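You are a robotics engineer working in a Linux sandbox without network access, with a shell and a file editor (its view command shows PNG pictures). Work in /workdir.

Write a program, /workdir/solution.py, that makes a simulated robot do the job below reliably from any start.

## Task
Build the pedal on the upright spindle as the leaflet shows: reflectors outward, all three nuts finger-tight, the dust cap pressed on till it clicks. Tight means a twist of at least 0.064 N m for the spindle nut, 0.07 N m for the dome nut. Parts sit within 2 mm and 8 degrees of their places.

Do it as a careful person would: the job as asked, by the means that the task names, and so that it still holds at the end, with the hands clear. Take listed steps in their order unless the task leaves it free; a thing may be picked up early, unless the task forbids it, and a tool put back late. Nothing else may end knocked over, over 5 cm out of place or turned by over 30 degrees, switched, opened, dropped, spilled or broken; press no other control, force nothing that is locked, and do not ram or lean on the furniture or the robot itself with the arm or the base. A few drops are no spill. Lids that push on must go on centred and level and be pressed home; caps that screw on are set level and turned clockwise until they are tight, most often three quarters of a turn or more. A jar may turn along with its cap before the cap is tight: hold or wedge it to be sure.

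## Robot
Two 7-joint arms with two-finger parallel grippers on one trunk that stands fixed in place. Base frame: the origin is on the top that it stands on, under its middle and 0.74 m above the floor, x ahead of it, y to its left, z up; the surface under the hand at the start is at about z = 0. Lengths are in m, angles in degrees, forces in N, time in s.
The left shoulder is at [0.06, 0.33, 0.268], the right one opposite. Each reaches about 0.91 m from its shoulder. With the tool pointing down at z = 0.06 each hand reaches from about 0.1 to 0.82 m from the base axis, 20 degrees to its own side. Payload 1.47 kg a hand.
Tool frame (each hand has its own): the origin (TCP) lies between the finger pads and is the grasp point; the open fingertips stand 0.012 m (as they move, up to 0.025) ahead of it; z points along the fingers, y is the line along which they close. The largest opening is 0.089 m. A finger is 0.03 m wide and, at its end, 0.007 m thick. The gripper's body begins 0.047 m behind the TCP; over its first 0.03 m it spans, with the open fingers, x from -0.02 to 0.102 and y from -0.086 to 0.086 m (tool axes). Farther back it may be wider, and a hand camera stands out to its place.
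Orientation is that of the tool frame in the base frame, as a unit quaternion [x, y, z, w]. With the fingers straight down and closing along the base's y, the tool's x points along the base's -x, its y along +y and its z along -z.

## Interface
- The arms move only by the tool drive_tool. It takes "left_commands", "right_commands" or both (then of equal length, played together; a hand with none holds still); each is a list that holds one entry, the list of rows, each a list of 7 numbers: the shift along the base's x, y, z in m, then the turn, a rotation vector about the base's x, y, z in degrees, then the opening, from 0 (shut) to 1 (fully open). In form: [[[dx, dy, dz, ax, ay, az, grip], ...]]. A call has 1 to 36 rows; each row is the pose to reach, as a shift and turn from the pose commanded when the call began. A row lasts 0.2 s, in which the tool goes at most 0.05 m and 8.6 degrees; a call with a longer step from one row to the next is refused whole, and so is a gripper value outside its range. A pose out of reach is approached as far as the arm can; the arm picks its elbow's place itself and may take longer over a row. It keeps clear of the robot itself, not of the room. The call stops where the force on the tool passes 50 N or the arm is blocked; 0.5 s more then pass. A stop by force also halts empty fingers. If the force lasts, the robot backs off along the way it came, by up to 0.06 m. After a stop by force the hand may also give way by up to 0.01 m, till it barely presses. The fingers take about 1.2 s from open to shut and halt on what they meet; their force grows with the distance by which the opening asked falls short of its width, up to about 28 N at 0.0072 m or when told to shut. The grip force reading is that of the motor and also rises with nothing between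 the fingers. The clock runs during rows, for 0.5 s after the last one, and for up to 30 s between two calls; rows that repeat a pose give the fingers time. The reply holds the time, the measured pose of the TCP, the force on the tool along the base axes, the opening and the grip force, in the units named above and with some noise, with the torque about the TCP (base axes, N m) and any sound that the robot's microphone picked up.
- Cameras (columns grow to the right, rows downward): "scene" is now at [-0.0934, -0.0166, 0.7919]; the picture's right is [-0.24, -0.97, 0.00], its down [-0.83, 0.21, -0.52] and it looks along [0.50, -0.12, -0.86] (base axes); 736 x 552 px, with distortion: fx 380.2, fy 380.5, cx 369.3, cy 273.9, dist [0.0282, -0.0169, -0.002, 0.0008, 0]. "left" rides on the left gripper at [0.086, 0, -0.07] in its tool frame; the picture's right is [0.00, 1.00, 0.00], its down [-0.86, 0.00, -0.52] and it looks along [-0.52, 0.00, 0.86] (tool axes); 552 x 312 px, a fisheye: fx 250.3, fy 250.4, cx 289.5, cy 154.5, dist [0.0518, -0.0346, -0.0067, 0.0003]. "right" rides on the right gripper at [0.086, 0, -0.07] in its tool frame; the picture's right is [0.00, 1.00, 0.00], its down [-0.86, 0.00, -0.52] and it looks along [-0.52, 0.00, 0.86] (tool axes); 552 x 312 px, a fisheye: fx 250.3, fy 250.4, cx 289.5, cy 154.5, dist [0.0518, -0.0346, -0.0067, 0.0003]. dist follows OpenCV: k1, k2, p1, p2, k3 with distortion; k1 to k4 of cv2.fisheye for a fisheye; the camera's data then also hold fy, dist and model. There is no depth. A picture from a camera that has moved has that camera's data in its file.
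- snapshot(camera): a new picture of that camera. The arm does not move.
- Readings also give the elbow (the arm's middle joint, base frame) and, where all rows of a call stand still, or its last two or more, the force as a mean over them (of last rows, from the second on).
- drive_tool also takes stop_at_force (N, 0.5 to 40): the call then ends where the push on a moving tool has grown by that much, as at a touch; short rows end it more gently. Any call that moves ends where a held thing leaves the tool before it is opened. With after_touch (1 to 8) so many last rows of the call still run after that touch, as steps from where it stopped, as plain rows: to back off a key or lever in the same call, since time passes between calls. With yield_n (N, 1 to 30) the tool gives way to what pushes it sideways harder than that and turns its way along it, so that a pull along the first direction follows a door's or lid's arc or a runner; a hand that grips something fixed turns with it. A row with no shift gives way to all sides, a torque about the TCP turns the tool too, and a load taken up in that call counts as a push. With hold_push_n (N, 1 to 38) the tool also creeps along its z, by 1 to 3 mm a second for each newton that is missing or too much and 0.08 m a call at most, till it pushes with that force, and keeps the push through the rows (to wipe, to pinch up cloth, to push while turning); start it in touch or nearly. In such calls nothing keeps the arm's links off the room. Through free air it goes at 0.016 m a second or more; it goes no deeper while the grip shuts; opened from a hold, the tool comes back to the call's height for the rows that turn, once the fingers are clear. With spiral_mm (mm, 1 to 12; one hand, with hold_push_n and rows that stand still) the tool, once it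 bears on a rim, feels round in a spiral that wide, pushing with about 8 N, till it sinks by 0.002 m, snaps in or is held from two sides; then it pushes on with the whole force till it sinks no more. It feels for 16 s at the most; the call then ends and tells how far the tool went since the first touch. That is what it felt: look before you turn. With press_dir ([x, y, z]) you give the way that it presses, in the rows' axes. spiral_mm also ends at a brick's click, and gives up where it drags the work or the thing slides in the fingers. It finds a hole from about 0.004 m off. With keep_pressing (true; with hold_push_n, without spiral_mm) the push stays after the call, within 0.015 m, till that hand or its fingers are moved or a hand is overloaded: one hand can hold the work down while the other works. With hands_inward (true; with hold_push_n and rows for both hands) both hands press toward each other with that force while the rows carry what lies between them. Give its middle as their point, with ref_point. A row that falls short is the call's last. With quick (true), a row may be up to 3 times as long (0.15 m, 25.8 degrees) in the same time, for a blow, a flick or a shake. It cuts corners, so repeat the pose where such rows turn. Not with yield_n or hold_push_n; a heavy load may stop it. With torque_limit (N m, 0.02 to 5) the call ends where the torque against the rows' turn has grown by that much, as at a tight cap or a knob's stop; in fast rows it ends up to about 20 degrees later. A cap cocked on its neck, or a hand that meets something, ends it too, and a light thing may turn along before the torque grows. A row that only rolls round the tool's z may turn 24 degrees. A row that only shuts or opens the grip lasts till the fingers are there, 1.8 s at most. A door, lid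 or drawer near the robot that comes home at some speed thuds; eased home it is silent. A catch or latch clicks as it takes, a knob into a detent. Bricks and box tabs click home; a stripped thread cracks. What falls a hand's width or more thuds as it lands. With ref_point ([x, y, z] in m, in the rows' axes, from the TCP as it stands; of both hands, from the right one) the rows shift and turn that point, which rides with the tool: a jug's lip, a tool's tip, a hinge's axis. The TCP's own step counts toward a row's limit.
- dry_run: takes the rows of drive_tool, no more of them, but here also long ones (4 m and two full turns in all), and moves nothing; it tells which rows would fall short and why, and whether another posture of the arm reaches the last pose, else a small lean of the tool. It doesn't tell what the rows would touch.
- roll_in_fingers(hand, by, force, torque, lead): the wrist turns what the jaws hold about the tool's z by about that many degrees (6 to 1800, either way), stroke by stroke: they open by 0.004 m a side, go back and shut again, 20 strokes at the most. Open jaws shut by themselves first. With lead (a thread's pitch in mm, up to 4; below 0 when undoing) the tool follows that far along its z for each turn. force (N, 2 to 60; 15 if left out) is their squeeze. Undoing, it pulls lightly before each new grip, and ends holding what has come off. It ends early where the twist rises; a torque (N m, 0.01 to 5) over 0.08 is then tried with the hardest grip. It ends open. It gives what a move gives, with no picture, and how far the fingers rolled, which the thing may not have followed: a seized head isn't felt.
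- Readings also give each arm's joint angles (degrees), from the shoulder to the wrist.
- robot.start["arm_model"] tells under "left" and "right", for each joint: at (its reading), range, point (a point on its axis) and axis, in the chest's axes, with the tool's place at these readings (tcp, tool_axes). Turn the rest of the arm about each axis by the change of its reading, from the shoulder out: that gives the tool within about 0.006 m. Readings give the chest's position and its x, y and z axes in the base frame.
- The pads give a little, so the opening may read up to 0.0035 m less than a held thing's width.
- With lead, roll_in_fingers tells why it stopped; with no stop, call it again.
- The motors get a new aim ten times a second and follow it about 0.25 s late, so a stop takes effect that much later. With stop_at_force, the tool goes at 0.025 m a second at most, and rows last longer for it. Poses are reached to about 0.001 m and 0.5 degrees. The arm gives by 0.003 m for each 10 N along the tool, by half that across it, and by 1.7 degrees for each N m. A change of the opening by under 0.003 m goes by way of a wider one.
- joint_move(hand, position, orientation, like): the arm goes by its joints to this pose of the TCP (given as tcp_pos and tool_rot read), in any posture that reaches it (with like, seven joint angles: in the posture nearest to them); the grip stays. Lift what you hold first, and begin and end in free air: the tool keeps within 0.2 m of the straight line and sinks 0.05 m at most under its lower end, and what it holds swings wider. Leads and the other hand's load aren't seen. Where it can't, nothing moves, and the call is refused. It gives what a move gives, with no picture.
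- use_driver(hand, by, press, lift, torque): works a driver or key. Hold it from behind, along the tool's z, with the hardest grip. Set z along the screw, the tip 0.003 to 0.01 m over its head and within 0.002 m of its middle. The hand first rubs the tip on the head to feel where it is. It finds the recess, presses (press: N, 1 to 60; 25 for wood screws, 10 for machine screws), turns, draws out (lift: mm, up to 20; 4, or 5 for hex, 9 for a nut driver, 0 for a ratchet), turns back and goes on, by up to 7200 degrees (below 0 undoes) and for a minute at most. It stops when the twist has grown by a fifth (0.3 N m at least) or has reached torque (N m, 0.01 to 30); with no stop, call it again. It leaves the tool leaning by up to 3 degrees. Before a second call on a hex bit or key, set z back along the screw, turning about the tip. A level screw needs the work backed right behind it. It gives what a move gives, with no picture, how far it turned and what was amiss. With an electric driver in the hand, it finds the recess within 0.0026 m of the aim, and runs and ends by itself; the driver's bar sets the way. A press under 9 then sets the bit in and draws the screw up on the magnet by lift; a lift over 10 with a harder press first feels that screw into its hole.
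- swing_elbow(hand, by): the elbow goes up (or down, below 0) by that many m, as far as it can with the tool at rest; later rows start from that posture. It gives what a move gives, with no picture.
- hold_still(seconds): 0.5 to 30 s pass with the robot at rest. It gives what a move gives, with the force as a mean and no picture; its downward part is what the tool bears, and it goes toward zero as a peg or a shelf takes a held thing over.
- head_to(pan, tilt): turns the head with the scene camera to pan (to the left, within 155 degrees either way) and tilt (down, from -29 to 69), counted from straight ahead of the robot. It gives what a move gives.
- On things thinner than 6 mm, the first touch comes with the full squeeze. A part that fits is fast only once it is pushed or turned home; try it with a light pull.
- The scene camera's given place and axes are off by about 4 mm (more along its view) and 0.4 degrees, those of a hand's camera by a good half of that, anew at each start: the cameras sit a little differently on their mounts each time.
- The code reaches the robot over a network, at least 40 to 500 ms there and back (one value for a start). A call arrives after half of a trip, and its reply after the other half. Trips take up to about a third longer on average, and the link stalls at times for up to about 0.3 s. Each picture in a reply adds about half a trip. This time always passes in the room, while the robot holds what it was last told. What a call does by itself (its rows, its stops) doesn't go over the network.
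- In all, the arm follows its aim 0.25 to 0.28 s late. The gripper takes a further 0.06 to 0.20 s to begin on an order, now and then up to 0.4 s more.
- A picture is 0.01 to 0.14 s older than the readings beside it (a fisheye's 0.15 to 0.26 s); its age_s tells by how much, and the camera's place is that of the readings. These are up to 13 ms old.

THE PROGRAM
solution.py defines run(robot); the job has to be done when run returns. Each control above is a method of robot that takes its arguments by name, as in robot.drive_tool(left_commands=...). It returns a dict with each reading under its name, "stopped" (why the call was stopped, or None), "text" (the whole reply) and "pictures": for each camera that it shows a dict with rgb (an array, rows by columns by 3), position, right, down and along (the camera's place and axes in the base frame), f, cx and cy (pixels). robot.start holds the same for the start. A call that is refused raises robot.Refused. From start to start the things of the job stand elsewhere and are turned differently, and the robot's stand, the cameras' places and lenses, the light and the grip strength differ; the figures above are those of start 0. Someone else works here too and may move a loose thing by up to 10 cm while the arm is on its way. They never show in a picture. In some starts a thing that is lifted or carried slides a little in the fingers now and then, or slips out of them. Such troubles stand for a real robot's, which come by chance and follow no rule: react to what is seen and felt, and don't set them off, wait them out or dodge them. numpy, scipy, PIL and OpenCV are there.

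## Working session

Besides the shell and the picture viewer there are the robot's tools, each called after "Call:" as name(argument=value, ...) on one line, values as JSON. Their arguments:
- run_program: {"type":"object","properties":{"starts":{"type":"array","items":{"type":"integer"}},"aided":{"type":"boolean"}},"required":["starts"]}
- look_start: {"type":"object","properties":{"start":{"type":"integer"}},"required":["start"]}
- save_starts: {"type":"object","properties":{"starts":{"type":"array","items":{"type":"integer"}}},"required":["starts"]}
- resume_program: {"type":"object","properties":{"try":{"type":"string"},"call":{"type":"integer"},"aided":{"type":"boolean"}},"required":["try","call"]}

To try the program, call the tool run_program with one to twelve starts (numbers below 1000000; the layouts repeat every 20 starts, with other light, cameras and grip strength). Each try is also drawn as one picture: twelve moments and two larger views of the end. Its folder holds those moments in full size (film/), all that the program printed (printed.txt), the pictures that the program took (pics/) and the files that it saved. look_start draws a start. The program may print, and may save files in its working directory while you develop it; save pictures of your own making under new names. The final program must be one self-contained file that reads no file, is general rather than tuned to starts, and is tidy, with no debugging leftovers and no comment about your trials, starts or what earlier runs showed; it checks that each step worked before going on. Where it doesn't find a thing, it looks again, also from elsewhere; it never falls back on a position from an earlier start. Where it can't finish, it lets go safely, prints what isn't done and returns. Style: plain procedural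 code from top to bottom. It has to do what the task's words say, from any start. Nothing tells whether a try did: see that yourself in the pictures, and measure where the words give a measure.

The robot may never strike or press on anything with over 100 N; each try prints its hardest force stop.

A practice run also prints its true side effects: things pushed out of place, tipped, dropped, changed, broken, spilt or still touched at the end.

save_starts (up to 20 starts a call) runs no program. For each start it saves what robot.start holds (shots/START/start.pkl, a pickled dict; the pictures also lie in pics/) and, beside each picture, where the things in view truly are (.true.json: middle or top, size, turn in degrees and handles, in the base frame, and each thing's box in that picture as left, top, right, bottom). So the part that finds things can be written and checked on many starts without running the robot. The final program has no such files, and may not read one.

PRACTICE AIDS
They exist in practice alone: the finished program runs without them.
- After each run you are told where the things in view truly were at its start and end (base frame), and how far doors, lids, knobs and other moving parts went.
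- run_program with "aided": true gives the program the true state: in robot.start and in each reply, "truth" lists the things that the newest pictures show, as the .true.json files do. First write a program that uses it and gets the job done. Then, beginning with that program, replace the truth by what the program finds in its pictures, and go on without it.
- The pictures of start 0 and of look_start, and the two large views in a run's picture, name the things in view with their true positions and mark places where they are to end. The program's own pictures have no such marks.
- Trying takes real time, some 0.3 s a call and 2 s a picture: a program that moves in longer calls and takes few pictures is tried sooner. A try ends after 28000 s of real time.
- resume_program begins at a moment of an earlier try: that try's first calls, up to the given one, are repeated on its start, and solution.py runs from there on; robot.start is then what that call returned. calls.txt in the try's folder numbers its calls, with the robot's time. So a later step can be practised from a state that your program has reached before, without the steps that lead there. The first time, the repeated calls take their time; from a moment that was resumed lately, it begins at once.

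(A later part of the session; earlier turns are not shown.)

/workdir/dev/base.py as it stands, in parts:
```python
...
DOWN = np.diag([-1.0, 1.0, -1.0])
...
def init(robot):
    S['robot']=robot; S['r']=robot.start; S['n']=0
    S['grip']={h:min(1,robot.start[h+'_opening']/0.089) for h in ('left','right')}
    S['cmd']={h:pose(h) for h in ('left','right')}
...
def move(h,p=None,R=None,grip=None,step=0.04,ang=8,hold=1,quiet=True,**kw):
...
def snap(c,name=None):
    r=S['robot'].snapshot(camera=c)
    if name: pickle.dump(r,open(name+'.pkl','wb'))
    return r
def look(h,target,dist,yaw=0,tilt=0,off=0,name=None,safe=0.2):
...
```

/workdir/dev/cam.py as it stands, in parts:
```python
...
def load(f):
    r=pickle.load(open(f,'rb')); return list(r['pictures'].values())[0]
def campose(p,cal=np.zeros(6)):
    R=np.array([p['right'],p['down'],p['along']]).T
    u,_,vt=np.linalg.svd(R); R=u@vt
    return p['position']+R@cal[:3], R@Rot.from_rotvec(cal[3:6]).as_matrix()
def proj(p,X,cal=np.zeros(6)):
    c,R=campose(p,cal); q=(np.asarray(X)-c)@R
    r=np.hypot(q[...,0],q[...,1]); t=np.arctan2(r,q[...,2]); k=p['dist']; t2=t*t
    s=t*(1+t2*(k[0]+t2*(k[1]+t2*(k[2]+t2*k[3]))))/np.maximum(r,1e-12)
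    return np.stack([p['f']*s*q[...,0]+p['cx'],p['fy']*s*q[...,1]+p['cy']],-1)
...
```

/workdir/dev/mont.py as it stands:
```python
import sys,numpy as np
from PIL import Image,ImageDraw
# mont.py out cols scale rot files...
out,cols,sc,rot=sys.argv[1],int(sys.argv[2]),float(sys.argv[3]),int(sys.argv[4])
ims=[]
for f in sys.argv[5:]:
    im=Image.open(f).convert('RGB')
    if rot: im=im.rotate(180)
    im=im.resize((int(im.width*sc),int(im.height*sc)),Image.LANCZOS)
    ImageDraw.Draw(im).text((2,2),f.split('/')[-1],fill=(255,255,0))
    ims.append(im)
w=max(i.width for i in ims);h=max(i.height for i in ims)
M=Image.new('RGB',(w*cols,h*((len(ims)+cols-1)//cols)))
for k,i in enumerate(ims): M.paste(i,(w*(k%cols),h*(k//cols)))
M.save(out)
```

View /workdir/pics/a.png

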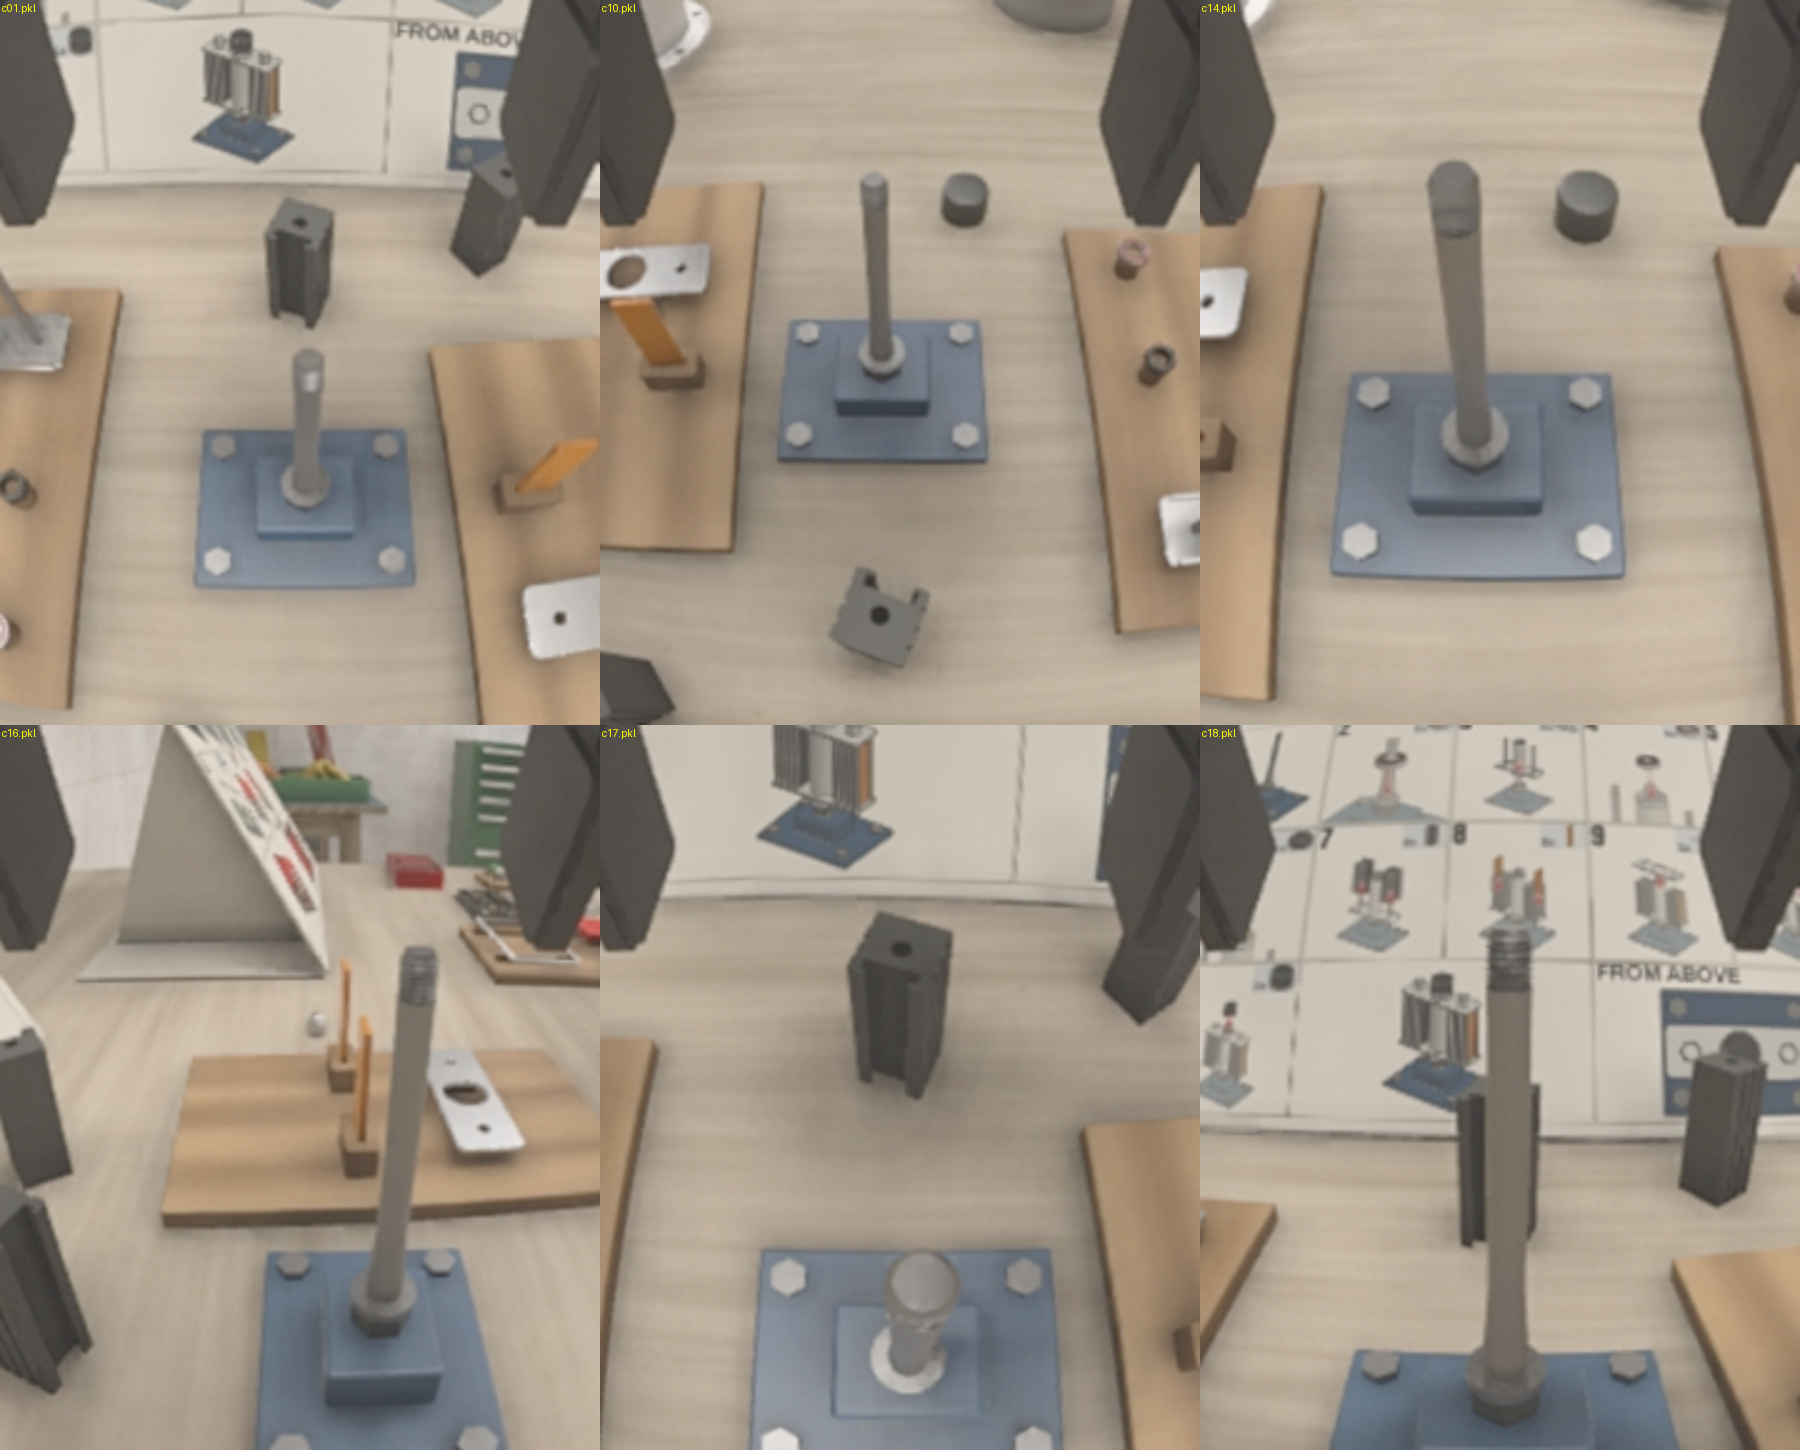

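```bash
cd /workdir; cat > dev/fit.py <<'EOF'
import sys; sys.path.insert(0,'/workdir/dev')
from cam import *
from scipy.optimize import least_squares
from PIL import Image
def rz(a): return Rot.from_euler('z', a, degrees=True).as_matrix()
def circle(d,x=0,y=0,n=40,ph=0):
    a=np.arange(n)*2*np.pi/n+np.radians(ph); return np.c_[x+d/2*np.cos(a),y+d/2*np.sin(a)]
def rect(a,b,x=0,y=0): return np.array([[-a,-b],[a,-b],[a,b],[-a,b]])/2+[x,y]
def hexa(af,x=0,y=0,ph=0): return circle(af/np.cos(np.pi/6),x,y,6,ph)
def prism(poly,z0,z1,use='tbs',top=None,k=None,kz=8):
    """edges: P,T,N1,N2"""
    out=[]; n=len(poly); top=poly if top is None else top
    e=np.roll(poly,-1,0)-poly; L=np.linalg.norm(e,axis=1); e=e/L[:,None]
    N=np.c_[e[:,1],-e[:,0],np.zeros(n)]; E=np.c_[e,np.zeros(n)]
    for i in range(n):
        m=k or (1 if n>20 else 8)
        for s in (np.arange(m)+.5)/m:
            for key,z,pl,up in (('t',z1,top,1),('b',z0,poly,-1)):
                if key in use: out.append([[*(pl[i]*(1-s)+pl[(i+1)%n]*s),z],E[i],N[i],[0,0,up]])
        if 's' in use:
            for s in (np.arange(kz)+.5)/kz: out.append([[*(poly[i]*(1-s)+top[i]*s),z0+(z1-z0)*s],[0,0,1],N[i-1],N[i]])
    return np.array(out,float)
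def solid(poly,z0,z1):
    e=np.roll(poly,-1,0)-poly; e=e/np.linalg.norm(e,axis=1)[:,None]
    N=np.c_[e[:,1],-e[:,0],0*e[:,0]]
    return np.vstack([np.c_[N,(N[:,:2]*poly).sum(1)],[0,0,1,z1],[0,0,-1,-z0]])
def visible(E,solids,c,crease=True):
    v=c-E[:,0]; v/=np.linalg.norm(v,axis=1)[:,None]
    a=(E[:,2]*v).sum(1); b=(E[:,3]*v).sum(1)
    ok=(a*b<0)|((a>0)&(b>0)&((E[:,2]*E[:,3]).sum(1)<0.8)&crease)
    for s in solids:
        num=s[:,3]-0.15-E[:,0]@s[:,:3].T; den=v@s[:,:3].T
        t=num/np.where(np.abs(den)<1e-9,1e-9,den)
        lo=np.where(den<0,t,0).max(1); hi=np.where(den>=0,t,1e9).min(1)
        ok&=~(hi>np.maximum(lo,0))
    return ok
def search(p,uv,nrm,L):
    if 'fl' not in p: p['fl']=cv2.GaussianBlur(p['rgb'].astype('float32'),(0,0),0.5)
    s=np.arange(-L-1,L+1.01,0.25)
    q=(uv[:,None]+nrm[:,None]*s[None,:,None]).astype('float32')
    t=np.c_[-nrm[:,1],nrm[:,0]].astype('float32')[:,None]
    I=sum(cv2.remap(p['fl'],q[...,0]+o*t[...,0],q[...,1]+o*t[...,1],cv2.INTER_CUBIC) for o in (-.8,0,.8))/3
    g=np.linalg.norm(I[:,4:]-I[:,:-4],axis=2); s=s[2:-2]
    pk=np.zeros_like(g,bool); pk[:,1:-1]=(g[:,1:-1]>=g[:,:-2])&(g[:,1:-1]>=g[:,2:])
    i=np.clip((g*pk*np.exp(-(s/L)**2)).argmax(1),1,len(s)-2); r=np.arange(len(g))
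    a,b,c=g[r,i-1],g[r,i],g[r,i+1]
    return s[i]+0.125*np.clip((a-c)/np.minimum(a-2*b+c,-1e-6),-2,2), b*pk[r,i]
def fit(P,model,x0,free,Ls=(5,3,2,1.5,1.5),gmin=5,verbose=True):
    """model(x)->(E,solids,cal) in mm, world"""
    x=dict(x0)
    for L in Ls:
        E,so,cal=model(x); obs=[]
        for p in P:
            c,_=campose(p,cal); ok=np.where(visible(E,so,c*1000))[0]
            uv=proj(p,E[ok,0]/1000,cal); d=proj(p,(E[ok,0]+0.1*E[ok,1])/1000,cal)-uv
            n=np.c_[d[:,1],-d[:,0]]/np.linalg.norm(d,axis=1)[:,None]
            inside=(uv[:,0]>30)&(uv[:,0]<530)&(uv[:,1]>4)&(uv[:,1]<308)&~((uv[:,1]>190)&(np.abs(uv[:,0]-289)>75))
            if inside.sum()<1: obs.append(None); continue
            ok,uv,n=ok[inside],uv[inside],n[inside]
            s,g=search(p,uv,n,L); m=g>gmin
            obs.append((ok[m],(uv+n*s[:,None])[m],n[m],np.sqrt(np.minimum(g[m],30)/30)))
        def res(v,sep=False):
            E,_,cal=model({**x,**dict(zip(free,v))})
            o=[((proj(p,E[ob[0],0]/1000,cal)-ob[1])*ob[2]).sum(1)*ob[3] for p,ob in zip(P,obs) if ob is not None]
            return o if sep else np.concatenate(o)
        r=least_squares(res,[x[k] for k in free],loss='cauchy',f_scale=max(0.25,L/8),max_nfev=8)
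        x.update(zip(free,map(float,r.x)))
    if verbose: print({k:round(x[k],2) for k in free},'n',len(r.fun),'med',np.round([np.median(np.abs(o)) if len(o) else 0 for o in res(r.x,True)],2))
    return x
def show(P,model,x,out,sc=4,cols=3,size=(130,130),centre=None):
    E,so,cal=model(x); ims=[]
    for p in P:
        c,_=campose(p,cal); ok=visible(E,so,c*1000); uv=proj(p,E[ok,0]/1000,cal)
        m=(uv.min(0)+uv.max(0))/2 if centre is None else proj(p,np.array(centre)/1000,cal)
        o=m-np.array(size)/2
        M=np.array([[sc,0,-o[0]*sc],[0,sc,-o[1]*sc]])
        im=cv2.warpAffine(((p['rgb']/255.)**0.7*255).astype('uint8'),M,(size[0]*sc,size[1]*sc),flags=cv2.INTER_CUBIC)
        for q in (uv-o)*sc: cv2.circle(im,(int(q[0]*16),int(q[1]*16)),14,(255,0,0),-1,cv2.LINE_AA,4)
        ims.append(im[::-1,::-1])
    while len(ims)%cols: ims.append(ims[0]*0)
    Image.fromarray(np.vstack([np.hstack(ims[i:i+cols]) for i in range(0,len(ims),cols)])).save(out)
def place(E,so,t,R):
    E=E@R.T; E[:,0]+=t
    return E,[np.c_[s[:,:3]@R.T,s[:,3]+s[:,:3]@R.T@t] for s in so]
def getcal(x): return np.array([x['c0']/1000,x['c1']/1000,x['c2']/1000,*np.radians([x['c3'],x['c4'],x['c5']])])
EOF
cat > dev/m_stand.py <<'EOF'
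import sys; sys.path.insert(0,'/workdir/dev')
from fit import *
import glob,json
P=[load(f) for f in sorted(glob.glob('runs/005_start0/c*.pkl'))]
cal=np.load('dev/cal0.npy')
x=dict(x=376,y=-125,yaw=0,a=70,b=90,h=5,ba=30,bb=40,bh=20,bx=26,by=36,af=9,hh=8,ph=0,cd=18,cz=30,sd=8,top=120,**{f'c{i}':v for i,v in enumerate([*cal[:3]*1000,*np.degrees(cal[3:])])})
def model(x):
    E=[prism(rect(x['a'],x['b']),0,x['h'],'t',k=20),prism(rect(x['ba'],x['bb']),x['h'],x['bh'],'t')]
    so=[solid(rect(x['a'],x['b']),0,x['h']),solid(rect(x['ba'],x['bb']),0,x['bh']),solid(circle(x['sd'],n=16),0,x['top']),solid(circle(x['cd'],n=16),x['cz']-3,x['cz'])]
    for i in(-1,1):
        for j in(-1,1): E.append(prism(hexa(x['af'],i*x['bx'],j*x['by'],x['ph']),x['h'],x['hh'],'t',k=2))
    E+=[prism(circle(x['cd']),x['cz']-3,x['cz'],'t'),prism(circle(x['sd']),50,x['top']-12,'s',kz=30),prism(circle(x['sd']-1.5),50,x['top'],'t')]
    return (*place(np.vstack(E),so,np.array([x['x'],x['y'],0]),rz(x['yaw'])),getcal(x))
if __name__=='__main__':
    x=fit(P[:14],model,x,['x','y','yaw'],Ls=(12,8,5))
    x=fit(P[:14],model,x,['x','y','yaw','a','b','h','ba','bb','bh','bx','by','cd','cz','top'],Ls=(5,4,3))
    x=fit(P,model,x,list(x),Ls=(3,2,2,1.5,1.5))
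    json.dump(x,open('dev/stand0.json','w'))
    show([P[i] for i in (1,7,10,14,16,18)],model,x,'pics/a.png',sc=2,size=(200,280))
EOF
time python3 dev/m_stand.py
```

```text
{'x': 371.61, 'y': -129.91, 'yaw': 0.37} n 2129 med [0.65 1.01 1.09 1.01 0.66 0.58 1.26 1.46 1.58 1.39 1.21 1.05 1.16 1.13]
{'x': 369.59, 'y': -129.98, 'yaw': 0.29, 'a': 67.18, 'b': 89.53, 'h': 4.62, 'ba': 28.08, 'bb': 36.79, 'bh': 21.44, 'bx': 23.18, 'by': 39.76, 'cd': 12.03, 'cz': 30.47, 'top': 120.16} n 2033 med [0.47 0.49 0.39 0.62 0.38 0.48 0.37 0.68 0.46 0.81 0.7  0.46 0.52 0.4 ]
{'x': 369.45, 'y': -130.13, 'yaw': 0.01, 'a': 69.39, 'b': 91.79, 'h': 3.88, 'ba': 27.41, 'bb': 37.82, 'bh': 22.46, 'bx': 24.86, 'by': 40.1, 'af': 11.65, 'hh': 3.79, 'ph': -2.48, 'cd': 11.88, 'cz': 28.51, 'sd': 9.78, 'top': 122.03, 'c0': -3.06, 'c1': -0.28, 'c2': -4.74, 'c3': 0.28, 'c4': 0.07, 'c5': -0.14} n 2178 med [0.2  0.55 0.32 0.27 0.43 0.29 0.3  0.43 0.35 0.22 0.42 0.27 0.25 0.21
 0.29 0.22 0.27 0.38 0.24]
real	0m54.371s
user	0m59.271s
sys	0m0.402s
```

View /workdir/pics/a.png

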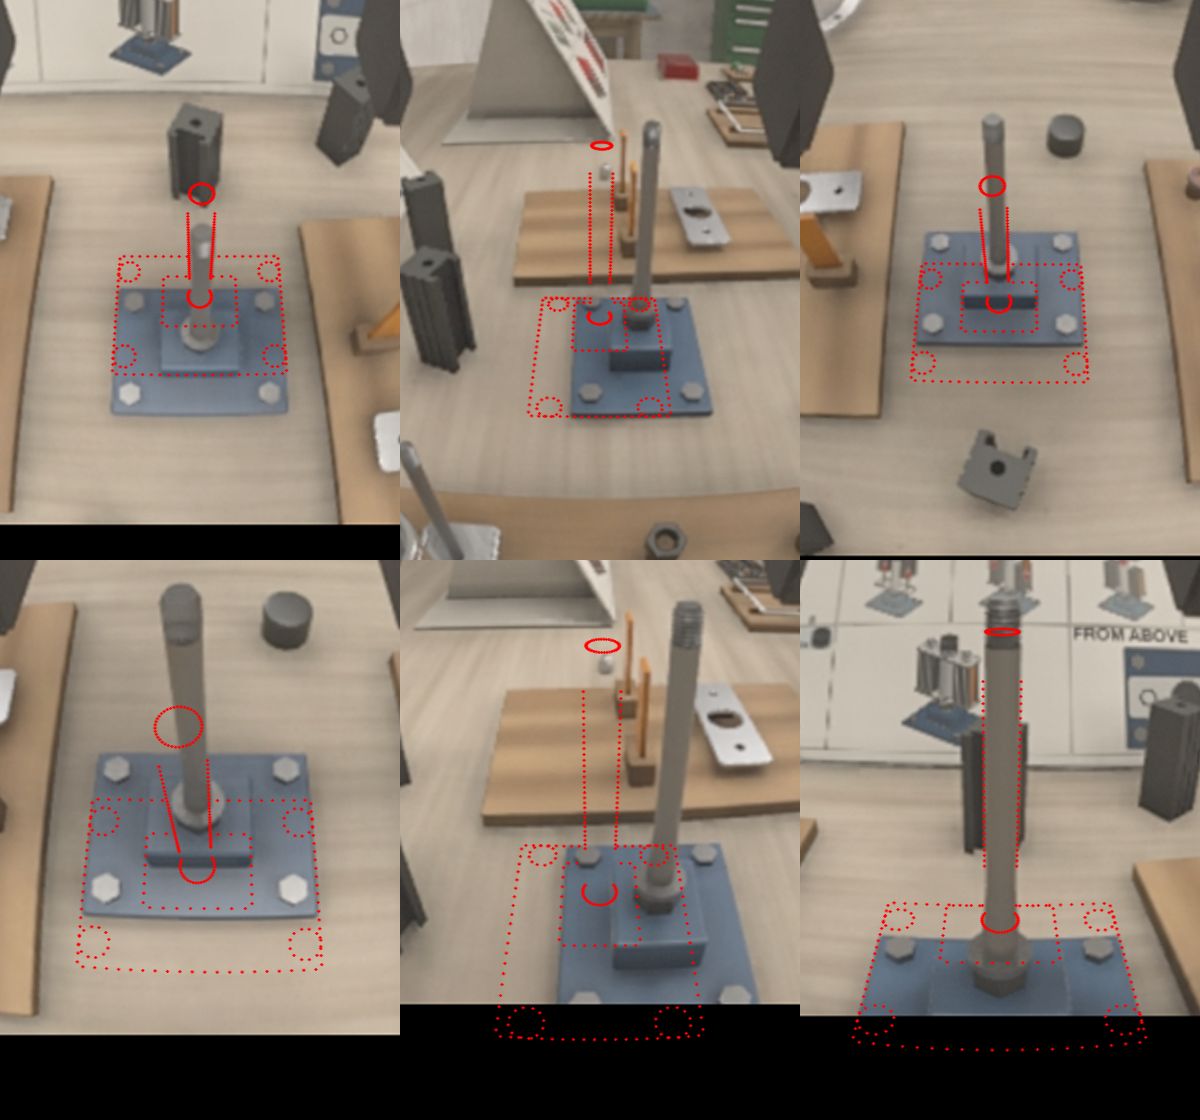

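```bash
cd /workdir; python3 - <<'EOF'
s=open('dev/fit.py').read()
a=s.index('def prism'); b=s.index('def solid')
s=s[:a]+'''def prism(poly,z0,z1,use='tbs',top=None,k=None,kz=8):
    n=len(poly); top=poly if top is None else top
    e=np.roll(poly,-1,0)-poly; e=e/np.linalg.norm(e,axis=1)[:,None]
    N=np.c_[e[:,1],-e[:,0],np.zeros(n)]; T=np.c_[e,np.zeros(n)]; up=np.array([0,0,1.])
    m=k or (1 if n>20 else 8); out=[]
    def add(A,B,m,*v):
        s=((np.arange(m)+.5)/m)[:,None,None]
        out.append(np.stack(np.broadcast_arrays(A*(1-s)+B*s,*v),2).reshape(-1,4,3))
    lo=np.c_[poly,np.full(n,z0)]; hi=np.c_[top,np.full(n,z1)]
    if 't' in use: add(hi,np.roll(hi,-1,0),m,T,N,up)
    if 'b' in use: add(lo,np.roll(lo,-1,0),m,T,N,-up)
    if 's' in use: add(lo,hi,kz,up,np.roll(N,1,0),N)
    return np.vstack(out)
'''+s[b:]
open('dev/fit.py','w').write(s)
s=open('dev/m_stand.py').read()
s=s.replace('x=376,y=-125','x=350,y=-130').replace('a=70,b=90,h=5','a=66,b=90,h=5').replace('bx=26,by=36','bx=24,by=36').replace('top=120','top=127').replace('cz=30','cz=32')
open('dev/m_stand.py','w').write(s)
EOF
time python3 dev/m_stand.py
```

```text
{'x': 349.3, 'y': -130.14, 'yaw': -0.0} n 3978 med [0.73 0.73 0.57 0.95 0.54 0.74 0.72 1.14 0.71 0.88 0.67 0.8  0.91 0.83]
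{'x': 349.31, 'y': -130.12, 'yaw': 0.1, 'a': 69.97, 'b': 89.56, 'h': 4.53, 'ba': 28.96, 'bb': 36.73, 'bh': 22.89, 'bx': 24.98, 'by': 35.11, 'cd': 17.88, 'cz': 36.47, 'top': 130.03} n 3954 med [0.22 0.23 0.4  0.43 0.28 0.35 0.36 0.51 0.32 0.29 0.33 0.25 0.3  0.36]
{'x': 348.9, 'y': -130.11, 'yaw': 0.05, 'a': 71.07, 'b': 91.01, 'h': 4.03, 'ba': 29.15, 'bb': 37.38, 'bh': 22.07, 'bx': 25.08, 'by': 35.1, 'af': 9.96, 'hh': 10.4, 'ph': 0.05, 'cd': 18.23, 'cz': 36.16, 'sd': 7.52, 'top': 131.6, 'c0': -3.21, 'c1': -2.0, 'c2': -3.24, 'c3': -0.05, 'c4': 0.12, 'c5': -0.19} n 5145 med [0.17 0.22 0.22 0.28 0.24 0.24 0.25 0.3  0.14 0.21 0.21 0.19 0.18 0.17
 0.19 0.2  0.2  0.31 0.37]
real	0m20.849s
user	0m25.519s
sys	0m0.355s
```

View /workdir/pics/a.png

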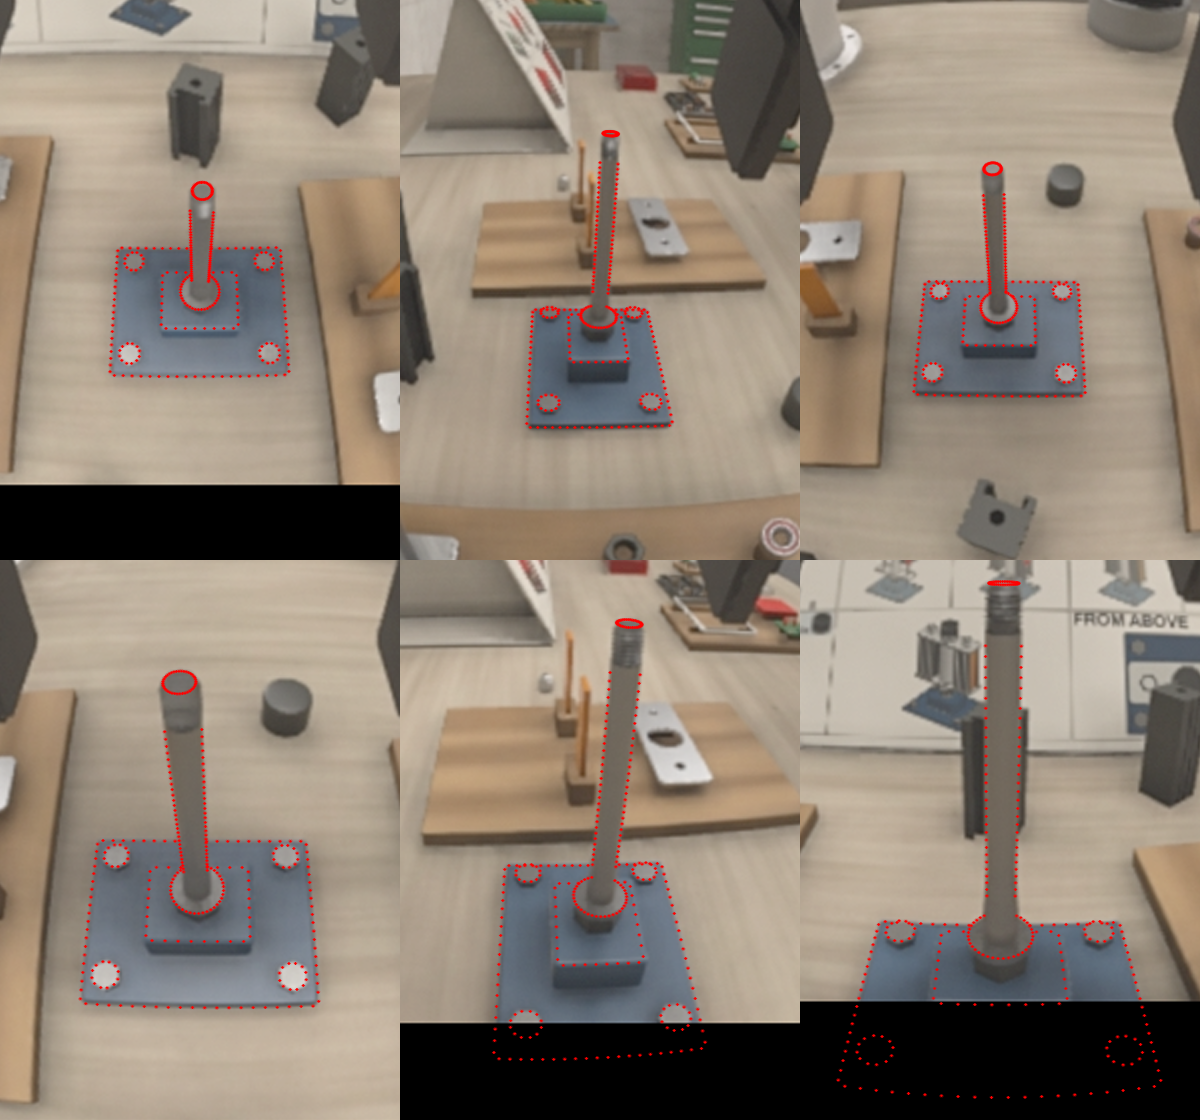

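```bash
cd /workdir; python3 - <<'EOF'
s=open('dev/fit.py').read()
s=s.replace("def prism(poly,z0,z1,use='tbs',top=None,k=None,kz=8):","def prism(poly,z0,z1,use='tbs',top=None,k=None,kz=8,crease=False):")
s=s.replace("    return np.vstack(out)\n","    E=np.vstack(out)\n    if crease: E[:,1]*=2\n    return E\n")
s=s.replace("<0.8)&crease)","<0.8)&(np.linalg.norm(E[:,1],axis=1)>1.5))")
open('dev/fit.py','w').write(s)
s=open('dev/m_stand.py').read()
s=s.replace("0,x['h'],'t',k=20)",",x['h'],'tb',k=20)".replace(",x['h']","x['z0'],x['h']")).replace(",prism(rect(x['ba'],x['bb']),x['h'],x['bh'],'t')]","]")
s=s.replace("x['hh'],'t',k=2)","x['hh'],'t',k=3,crease=True)").replace("x['cz'],'t')","x['cz'],'t',crease=True)")
s=s.replace('x=350,y=-130','x=349,y=-130,z0=0').replace('a=66,b=90,h=5','a=70,b=90,h=6').replace('bx=24,by=36,af=9,hh=8','bx=25,by=35,af=10,hh=10').replace('top=127','top=131').replace('cz=32','cz=36').replace("ba=30,bb=40,bh=20","ba=28,bb=36,bh=22")
s=s.replace("""    x=fit(P[:14],model,x,['x','y','yaw'],Ls=(12,8,5))
    x=fit(P[:14],model,x,['x','y','yaw','a','b','h','ba','bb','bh','bx','by','cd','cz','top'],Ls=(5,4,3))
    x=fit(P,model,x,list(x),Ls=(3,2,2,1.5,1.5))""","""    x['c2']=-1
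    x=fit(P,model,x,['x','y','yaw']+[f'c{i}' for i in range(6)],Ls=(4,3,2))
    x=fit(P,model,x,[k for k in x if k not in('ba','bb','bh','z0')],Ls=(2,2,1.5,1.5))
    x=fit(P,model,x,[k for k in x if k not in('ba','bb','bh')],Ls=(1.5,1.5))""")
open('dev/m_stand.py','w').write(s)
EOF
time python3 dev/m_stand.py
```

```text
{'x': 348.9, 'y': -130.09, 'yaw': 0.06, 'c0': -3.1, 'c1': -2.24, 'c2': -2.98, 'c3': -0.09, 'c4': 0.09, 'c5': -0.19} n 4780 med [0.16 0.19 0.24 0.25 0.19 0.25 0.26 0.33 0.23 0.21 0.22 0.26 0.21 0.23
 0.24 0.29 0.33 0.24 0.44]
{'x': 348.9, 'y': -130.11, 'yaw': 0.09, 'a': 70.01, 'b': 90.3, 'h': 5.14, 'bx': 25.05, 'by': 35.07, 'af': 9.92, 'hh': 10.35, 'ph': -0.01, 'cd': 18.22, 'cz': 36.1, 'sd': 7.54, 'top': 131.3, 'c0': -3.22, 'c1': -2.13, 'c2': -2.99, 'c3': -0.06, 'c4': 0.13, 'c5': -0.21} n 4795 med [0.17 0.19 0.26 0.23 0.18 0.19 0.22 0.19 0.13 0.21 0.18 0.22 0.14 0.19
 0.18 0.2  0.18 0.26 0.34]
{'x': 348.93, 'y': -130.11, 'z0': 1.97, 'yaw': 0.08, 'a': 70.45, 'b': 90.47, 'h': 4.9, 'bx': 25.04, 'by': 35.04, 'af': 9.91, 'hh': 10.52, 'ph': -0.17, 'cd': 18.2, 'cz': 36.19, 'sd': 7.54, 'top': 131.36, 'c0': -3.18, 'c1': -2.22, 'c2': -2.99, 'c3': -0.1, 'c4': 0.12, 'c5': -0.21} n 4793 med [0.15 0.18 0.22 0.29 0.19 0.2  0.21 0.21 0.13 0.2  0.17 0.22 0.14 0.16
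 0.16 0.18 0.18 0.29 0.37]
real	0m16.368s
user	0m22.276s
sys	0m0.258s
```

```bash
cd /workdir; cat > dev/t1.py <<'EOF'
from m_stand import *
import fit as F
x=json.load(open('dev/stand0.json'))
for p in P:
    y=fit([p],model,x,['c3','c4'],Ls=(1.5,1.5),verbose=False)
    print(np.round([np.radians(y[k]-x[k])*250 for k in('c3','c4')],2),end=' ')
print()
for f in (0.99,0.995,1.005,1.01):
    Q=[{**p,'f':p['f']*f,'fy':p['fy']*f} for p in P]
    print(f); fit(Q,model,x,[k for k in x if k not in('ba','bb','bh')],Ls=(1.5,1.5))
EOF
python3 dev/t1.py
```

```text
[-0.01  0.19] [-0.2   0.12] [ 0.03 -0.25] [-0.41 -0.07] [-0.07  0.14] [-0.06  0.29] [-0.09 -0.24] [0.12 0.01] [ 0.01 -0.12] [ 0.07 -0.25] [ 0.03 -0.15] [-0.05  0.13] [0.06 0.11] [ 0.2  -0.01] [0.06 0.23] [ 0.05 -0.09] [ 0.13 -0.1 ] [-0.38 -0.01] [-0.15  0.01] 
0.99
{'x': 348.82, 'y': -130.13, 'z0': 1.74, 'yaw': 0.08, 'a': 70.93, 'b': 91.04, 'h': 4.5, 'bx': 25.18, 'by': 35.23, 'af': 9.97, 'hh': 10.24, 'ph': -0.16, 'cd': 18.26, 'cz': 36.12, 'sd': 7.52, 'top': 131.44, 'c0': -3.25, 'c1': -2.06, 'c2': -1.62, 'c3': -0.08, 'c4': 0.13, 'c5': -0.21} n 4790 med [0.16 0.2  0.24 0.26 0.2  0.2  0.19 0.21 0.15 0.2  0.18 0.23 0.12 0.14
 0.22 0.18 0.2  0.23 0.34]
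0.995
{'x': 348.87, 'y': -130.12, 'z0': 1.86, 'yaw': 0.08, 'a': 70.7, 'b': 90.76, 'h': 4.69, 'bx': 25.11, 'by': 35.14, 'af': 9.94, 'hh': 10.37, 'ph': -0.13, 'cd': 18.23, 'cz': 36.16, 'sd': 7.51, 'top': 131.41, 'c0': -3.23, 'c1': -2.15, 'c2': -2.31, 'c3': -0.09, 'c4': 0.13, 'c5': -0.21} n 4790 med [0.14 0.19 0.24 0.28 0.2  0.2  0.2  0.21 0.13 0.18 0.17 0.22 0.12 0.15
 0.19 0.18 0.2  0.29 0.36]
1.005
{'x': 348.97, 'y': -130.1, 'z0': 1.99, 'yaw': 0.08, 'a': 70.27, 'b': 90.26, 'h': 5.01, 'bx': 24.98, 'by': 34.97, 'af': 9.89, 'hh': 10.59, 'ph': -0.21, 'cd': 18.18, 'cz': 36.18, 'sd': 7.56, 'top': 131.31, 'c0': -3.15, 'c1': -2.14, 'c2': -3.73, 'c3': -0.06, 'c4': 0.11, 'c5': -0.21} n 4789 med [0.15 0.18 0.23 0.3  0.19 0.19 0.21 0.21 0.12 0.19 0.16 0.21 0.14 0.17
 0.17 0.18 0.2  0.26 0.35]
1.01
{'x': 348.99, 'y': -130.1, 'z0': 1.95, 'yaw': 0.08, 'a': 70.16, 'b': 90.09, 'h': 5.01, 'bx': 24.94, 'by': 34.91, 'af': 9.87, 'hh': 10.57, 'ph': -0.19, 'cd': 18.18, 'cz': 36.15, 'sd': 7.59, 'top': 131.06, 'c0': -3.12, 'c1': -2.0, 'c2': -4.5, 'c3': -0.01, 'c4': 0.11, 'c5': -0.21} n 4791 med [0.16 0.17 0.24 0.26 0.18 0.18 0.22 0.2  0.13 0.22 0.15 0.19 0.16 0.18
 0.18 0.22 0.21 0.27 0.31]
```

```bash
cd /workdir; cat > dev/m_parts.py <<'EOF'
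import sys; sys.path.insert(0,'/workdir/dev')
from fit import *
import glob,json
cal=getcal(json.load(open('dev/stand0.json')))
C=[load(f) for f in sorted(glob.glob('runs/005_start0/c*.pkl'))]
D={f.split('/')[-1][:-4]:load(f) for f in glob.glob('runs/003_start0/*.pkl')}
def near(X,n=8):
    A=C+list(D.values()); out=[]
    for p in A:
        u=proj(p,np.array(X)/1000,cal)
        if 60<u[0]<500 and 15<u[1]<290 and not(u[1]>170 and abs(u[0]-289)>70): out.append((np.linalg.norm(p['position']*1000-X),id(p),p))
    return [o[2] for o in sorted(out)[:n]]
def W(x,E,so): return (*place(np.vstack(E),so,np.array([x['x'],x['y'],x.get('z',0)]),rz(x.get('yaw',0))),cal)
def barrel(x):
    E=[prism(rect(x['a'],x['b']),x['f0'],x['f1'],'tb',k=20),prism(circle(x['d']),x['f1'],x['h'],'ts',kz=20),prism(circle(x['pd'])[::-1],0,x['h'],'t',crease=True)]
    so=[solid(rect(x['a'],x['b']),x['f0'],x['f1']),solid(circle(x['d'],n=16),0,x['h']-1)]
    for s in(-1,1): E+=[prism(circle(x['rd'],s*x['rx']),x['f1']+3,x['rh']-3,'s',kz=30),prism(circle(x['rd']-1,s*x['rx']),0,x['rh'],'t')]
    return W(x,E,so)
def treadpoly(x):
    a=x['a']/2;b=x['b']/2;c=1.2
    return np.array([[-a+c,-b],[a-c,-b],[a,-b+c],[a,-x['m']/2],[x['s1'],-x['m']/2],[x['s1'],-x['w']/2],[x['s0'],-x['w']/2],[x['s0'],x['w']/2],[x['s1'],x['w']/2],[x['s1'],x['m']/2],[a,x['m']/2],[a,b-c],[a-c,b],[-a+c,b],[-a,b-c],[-a,-b+c]])
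def tread(x):
    E=[prism(treadpoly(x),0,x['h'],'t',crease=True,k=4),prism(rect(x['a'],x['b']),0,x['h'],'b'),prism(circle(x['hd'],x['hx'])[::-1],0,x['h'],'t',crease=True)]
    return W(x,E,[solid(rect(x['a'],x['b']),0,x['h'])])
def plate(x):
    E=[prism(rect(x['a'],x['b']),x['h']-2,x['h'],'tb',k=20),prism(circle(x['d'])[::-1],0,x['h'],'t',crease=True)]
    for s in(-1,1): E+=[prism(circle(x['rd'],s*x['rx'])[::-1],0,x['h'],'t',crease=True)]
    return W(x,E,[])
def ring(x):
    return W(x,[prism(circle(x['d']),0,x['h'],'t',crease=True),prism(circle(x['di'])[::-1],0,x['h'],'t',crease=True)],[])
def refl(x):
    return W(x,[prism(rect(x['a'],x['b']),25,x['h'],'ts',kz=20)],[])
def cap(x):
    return W(x,[prism(circle(x['d']),0,x['h'],'tbs')],[])
if __name__=='__main__':
  ims=[]
  for name,m,x,c,fix in [
    ('barrel',barrel,dict(x=420,y=25,yaw=90,a=86,b=29,f0=17,f1=19.5,d=22,h=93,pd=17,rd=4,rx=30,rh=90),[420,25,50],()),
    ('tread1',tread,dict(x=453,y=-128,yaw=159,a=24,b=24,h=62,m=13,s1=10,s0=6.5,w=17,hd=5.5,hx=0),[453,-128,50],()),
    ('tread2',tread,dict(x=486,y=-225,yaw=-55,a=24,b=24,h=62,m=13,s1=10,s0=6.5,w=17,hd=5.5,hx=0),[486,-225,50],()),
    ('plate',plate,dict(x=295,y=-258,yaw=-87,a=86,b=29,h=20.5,d=22.5,rd=5,rx=30),[295,-258,20],()),
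    ('large',ring,dict(x=286,y=59,h=28,d=22,di=10),[286,59,25],()),
    ('small',ring,dict(x=286,y=-9,h=27,d=16,di=8),[286,-9,25],()),
    ('washer',ring,dict(x=346,y=59,h=24,d=15,di=8),[346,59,25],()),
    ('refl',refl,dict(x=347,y=-223,yaw=3,h=71,a=3,b=16),[347,-223,50],()),
    ('cap',cap,dict(x=240,y=-89,h=18,d=25),[240,-89,10],()),
    ]:
    P=near(np.array(c)); print(name)
    x=fit(P,m,x,[k for k in('x','y','yaw') if k in x],Ls=(5,3),verbose=False)
    x=fit(P,m,x,list(x),Ls=(4,3,2,1.5))
    if name in('barrel','tread1'): show(P[:3],m,x,f'pics/{name}.png',sc=2,size=(230,230))
EOF
time python3 dev/m_parts.py;  python3 dev/mont.py pics/a.png 1 1 0 pics/barrel.png pics/tread1.png
```

```text
barrel
{'x': 420.04, 'y': 24.77, 'yaw': 90.35, 'a': 85.0, 'b': 27.87, 'f0': 18.75, 'f1': 20.87, 'd': 20.64, 'h': 93.97, 'pd': 16.79, 'rd': 4.72, 'rx': 28.77, 'rh': 91.84} n 2355 med [0.44 0.2  0.21 0.59 0.23 0.2  0.18 0.23]
tread1
{'x': 453.56, 'y': -128.19, 'yaw': 159.33, 'a': 23.7, 'b': 23.81, 'h': 62.46, 'm': 12.64, 's1': 10.89, 's0': 6.7, 'w': 16.55, 'hd': 5.54, 'hx': 0.01} n 817 med [0.61 0.21 0.42 0.23 0.13 0.31 0.1  0.34]
tread2
{'x': 487.16, 'y': -225.34, 'yaw': -55.14, 'a': 23.61, 'b': 23.62, 'h': 62.58, 'm': 13.74, 's1': 10.23, 's0': 6.39, 'w': 16.16, 'hd': 5.24, 'hx': 0.25} n 901 med [0.27 0.26 0.31 0.27 0.34 0.23 0.26 0.25]
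plate
{'x': 295.73, 'y': -258.04, 'yaw': -87.05, 'a': 85.55, 'b': 28.67, 'h': 20.87, 'd': 21.43, 'rd': 5.03, 'rx': 29.0} n 1586 med [0.61 0.23 0.22 0.25 0.17 0.23 0.18 0.19]
large
{'x': 286.73, 'y': 59.26, 'h': 27.24, 'd': 21.73, 'di': 10.71} n 633 med [0.21 0.39 0.27 0.39 0.24 0.24 0.56 0.48]
small
{'x': 286.71, 'y': -9.21, 'h': 27.25, 'd': 16.2, 'di': 8.01} n 632 med [0.49 0.2  0.42 0.37 0.24 0.34 0.18 0.31]
washer
{'x': 346.48, 'y': 59.59, 'h': 24.14, 'd': 14.86, 'di': 6.65} n 635 med [0.25 0.48 0.25 0.42 0.21 0.2  0.28 0.34]
refl
{'x': 348.15, 'y': -223.42, 'yaw': 3.86, 'h': 71.16, 'a': 2.46, 'b': 15.97} n 463 med [0.21 0.07 0.16 0.15 0.2  0.38 0.33 0.19]
cap
{'x': 240.2, 'y': -88.81, 'h': 18.15, 'd': 24.73} n 447 med [0.27 0.14 0.33 0.17 0.25 0.17 0.4  0.18]
real	0m13.501s
user	0m19.560s
sys	0m0.253s
```

View /workdir/pics/a.png

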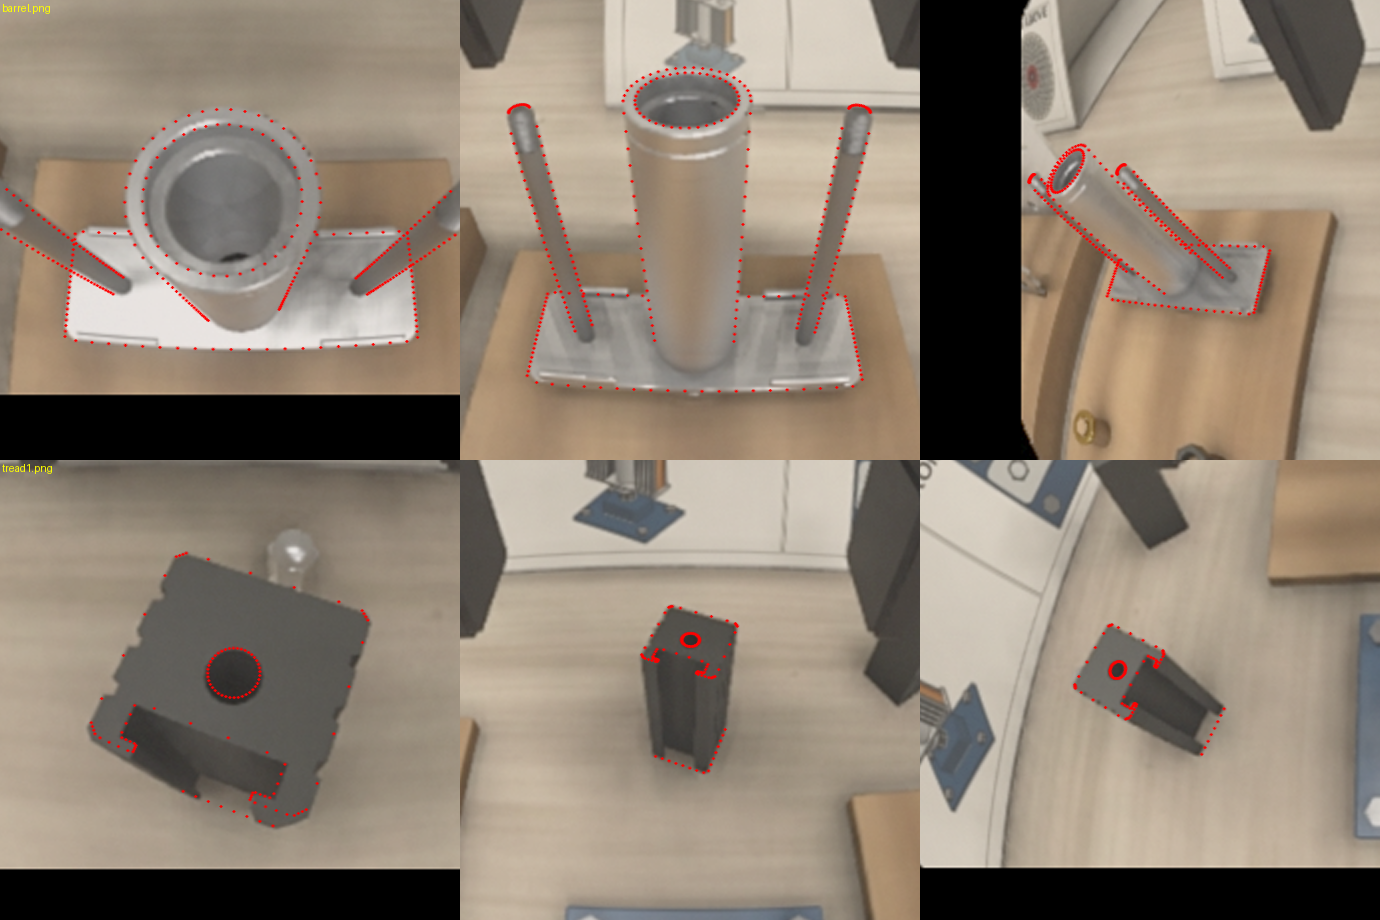

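```bash
cd /workdir; cat > dev/e5.py <<'EOF'
def run(robot):
    init(robot)
    move('left',[0.3,0.3,0.35],DOWN)
    h='right'
    T=np.array([0.3,-0.05,0.28])
    move(h,T,DOWN,grip=0.135)
    look('left',T+[0,0,0.02],0.17,-90,50,8.8,'a0',safe=0.25)
    snap(h,'r0')
    move(h,T,rz(-90)@DOWN); snap('left','a1')
    move(h,grip=0.45); snap('left','a2'); snap(h,'r2')
    move(h,grip=1); snap('left','a3'); snap(h,'r3')
    move(h,T,rz(-180)@DOWN,grip=0.28); snap('left','a4'); snap(h,'r4')
    move(h,T,rz(-90)@DOWN,grip=0.0); snap('left','a5'); snap(h,'r5')
EOF
cat dev/base.py dev/e5.py > solution.py
```

```text
(no output)
```

Call:
run_program(starts=[0])

```text
start 0: the program ran to its end; ended at 21 s after 19 calls; force stops 0; side effects: pressed on hub vice with the arm or base; picture: runs/006_start0/film.png
truly, at the start (base frame, m): large bearing middle [0.286, 0.059, 0.025], turned -90.0 degrees; pedal barrel middle [0.42, 0.025, 0.052], turned -90.0 degrees; small bearing middle [0.286, -0.009, 0.025], turned -90.0 degrees; brass washer middle [0.346, 0.059, 0.023], turned -90.0 degrees; pedal end plate middle [0.295, -0.258, 0.019], turned -87.0 degrees; rubber tread middle [0.486, -0.225, 0.031], turned -55.0 degrees; amber reflector middle [0.35, -0.287, 0.041], turned 3.0 degrees; rubber tread middle [0.453, -0.128, 0.031], turned 159.0 degrees; amber reflector middle [0.347, -0.223, 0.041], turned 3.0 degrees; spindle nut middle [0.346, -0.009, 0.025], turned -90.0 degrees; dust cap middle [0.24, -0.089, 0.01], turned 60.0 degrees; dome nut middle [0.362, -0.359, 0.007], turned 98.0 degrees; dome nut middle [0.501, -0.139, 0.007], turned -40.0 degrees; spoke guard middle [0.451, 0.16, 0.077], turned -90.0 degrees; shiny twenty-eight-tooth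 sprocket middle [0.403, 0.16, 0.065], turned -90.0 degrees; shiny sixteen-tooth sprocket middle [0.354, 0.16, 0.041], turned -90.0 degrees
truly, at the end (base frame, m): large bearing middle [0.286, 0.059, 0.025], turned -90.0 degrees; pedal barrel middle [0.42, 0.025, 0.052], turned -90.0 degrees; small bearing middle [0.286, -0.009, 0.025], turned -90.0 degrees; brass washer middle [0.346, 0.059, 0.023], turned -90.0 degrees; pedal end plate middle [0.295, -0.258, 0.019], turned -87.0 degrees; rubber tread middle [0.486, -0.225, 0.031], turned -55.0 degrees; amber reflector middle [0.35, -0.287, 0.041], turned 3.0 degrees; rubber tread middle [0.453, -0.128, 0.031], turned 159.0 degrees; amber reflector middle [0.347, -0.223, 0.041], turned 3.0 degrees; spindle nut middle [0.346, -0.009, 0.025], turned -90.0 degrees; dust cap middle [0.24, -0.089, 0.01], turned 60.0 degrees; dome nut middle [0.362, -0.359, 0.007], turned 98.0 degrees; dome nut middle [0.501, -0.139, 0.007], turned -40.0 degrees; peg board middle [0.358, 0.025, 0.019], turned -90.0 degrees; shiny twenty-tooth sprocket middle [0.306, 0.16, 0.049], turned -90.0 degrees; shiny twenty-eight-tooth sprocket middle [0.403, 0.16, 0.065], turned -90.0 degrees
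move t 11.5 [293.6 -50.9 276.4] F [-13.8, -7.2, -4.0] T [0.36, -1.4, 1.08] o 0.0122 0.0  
move t 18.3 [272.3 -44.  276.5] F [4.0, -1.3, 1.1] T [0.15, 0.28, -0.04] o 0.0254 0.1 stopped in row 9 (right hand): the arm was blocked (hand on the other arm); the commanded pose is now the measured one {'the left forearm leant on something, up to 230 N': '', 'hardest press of base, trunk or arm so far': '214 N', 'stops so far': 1}
```

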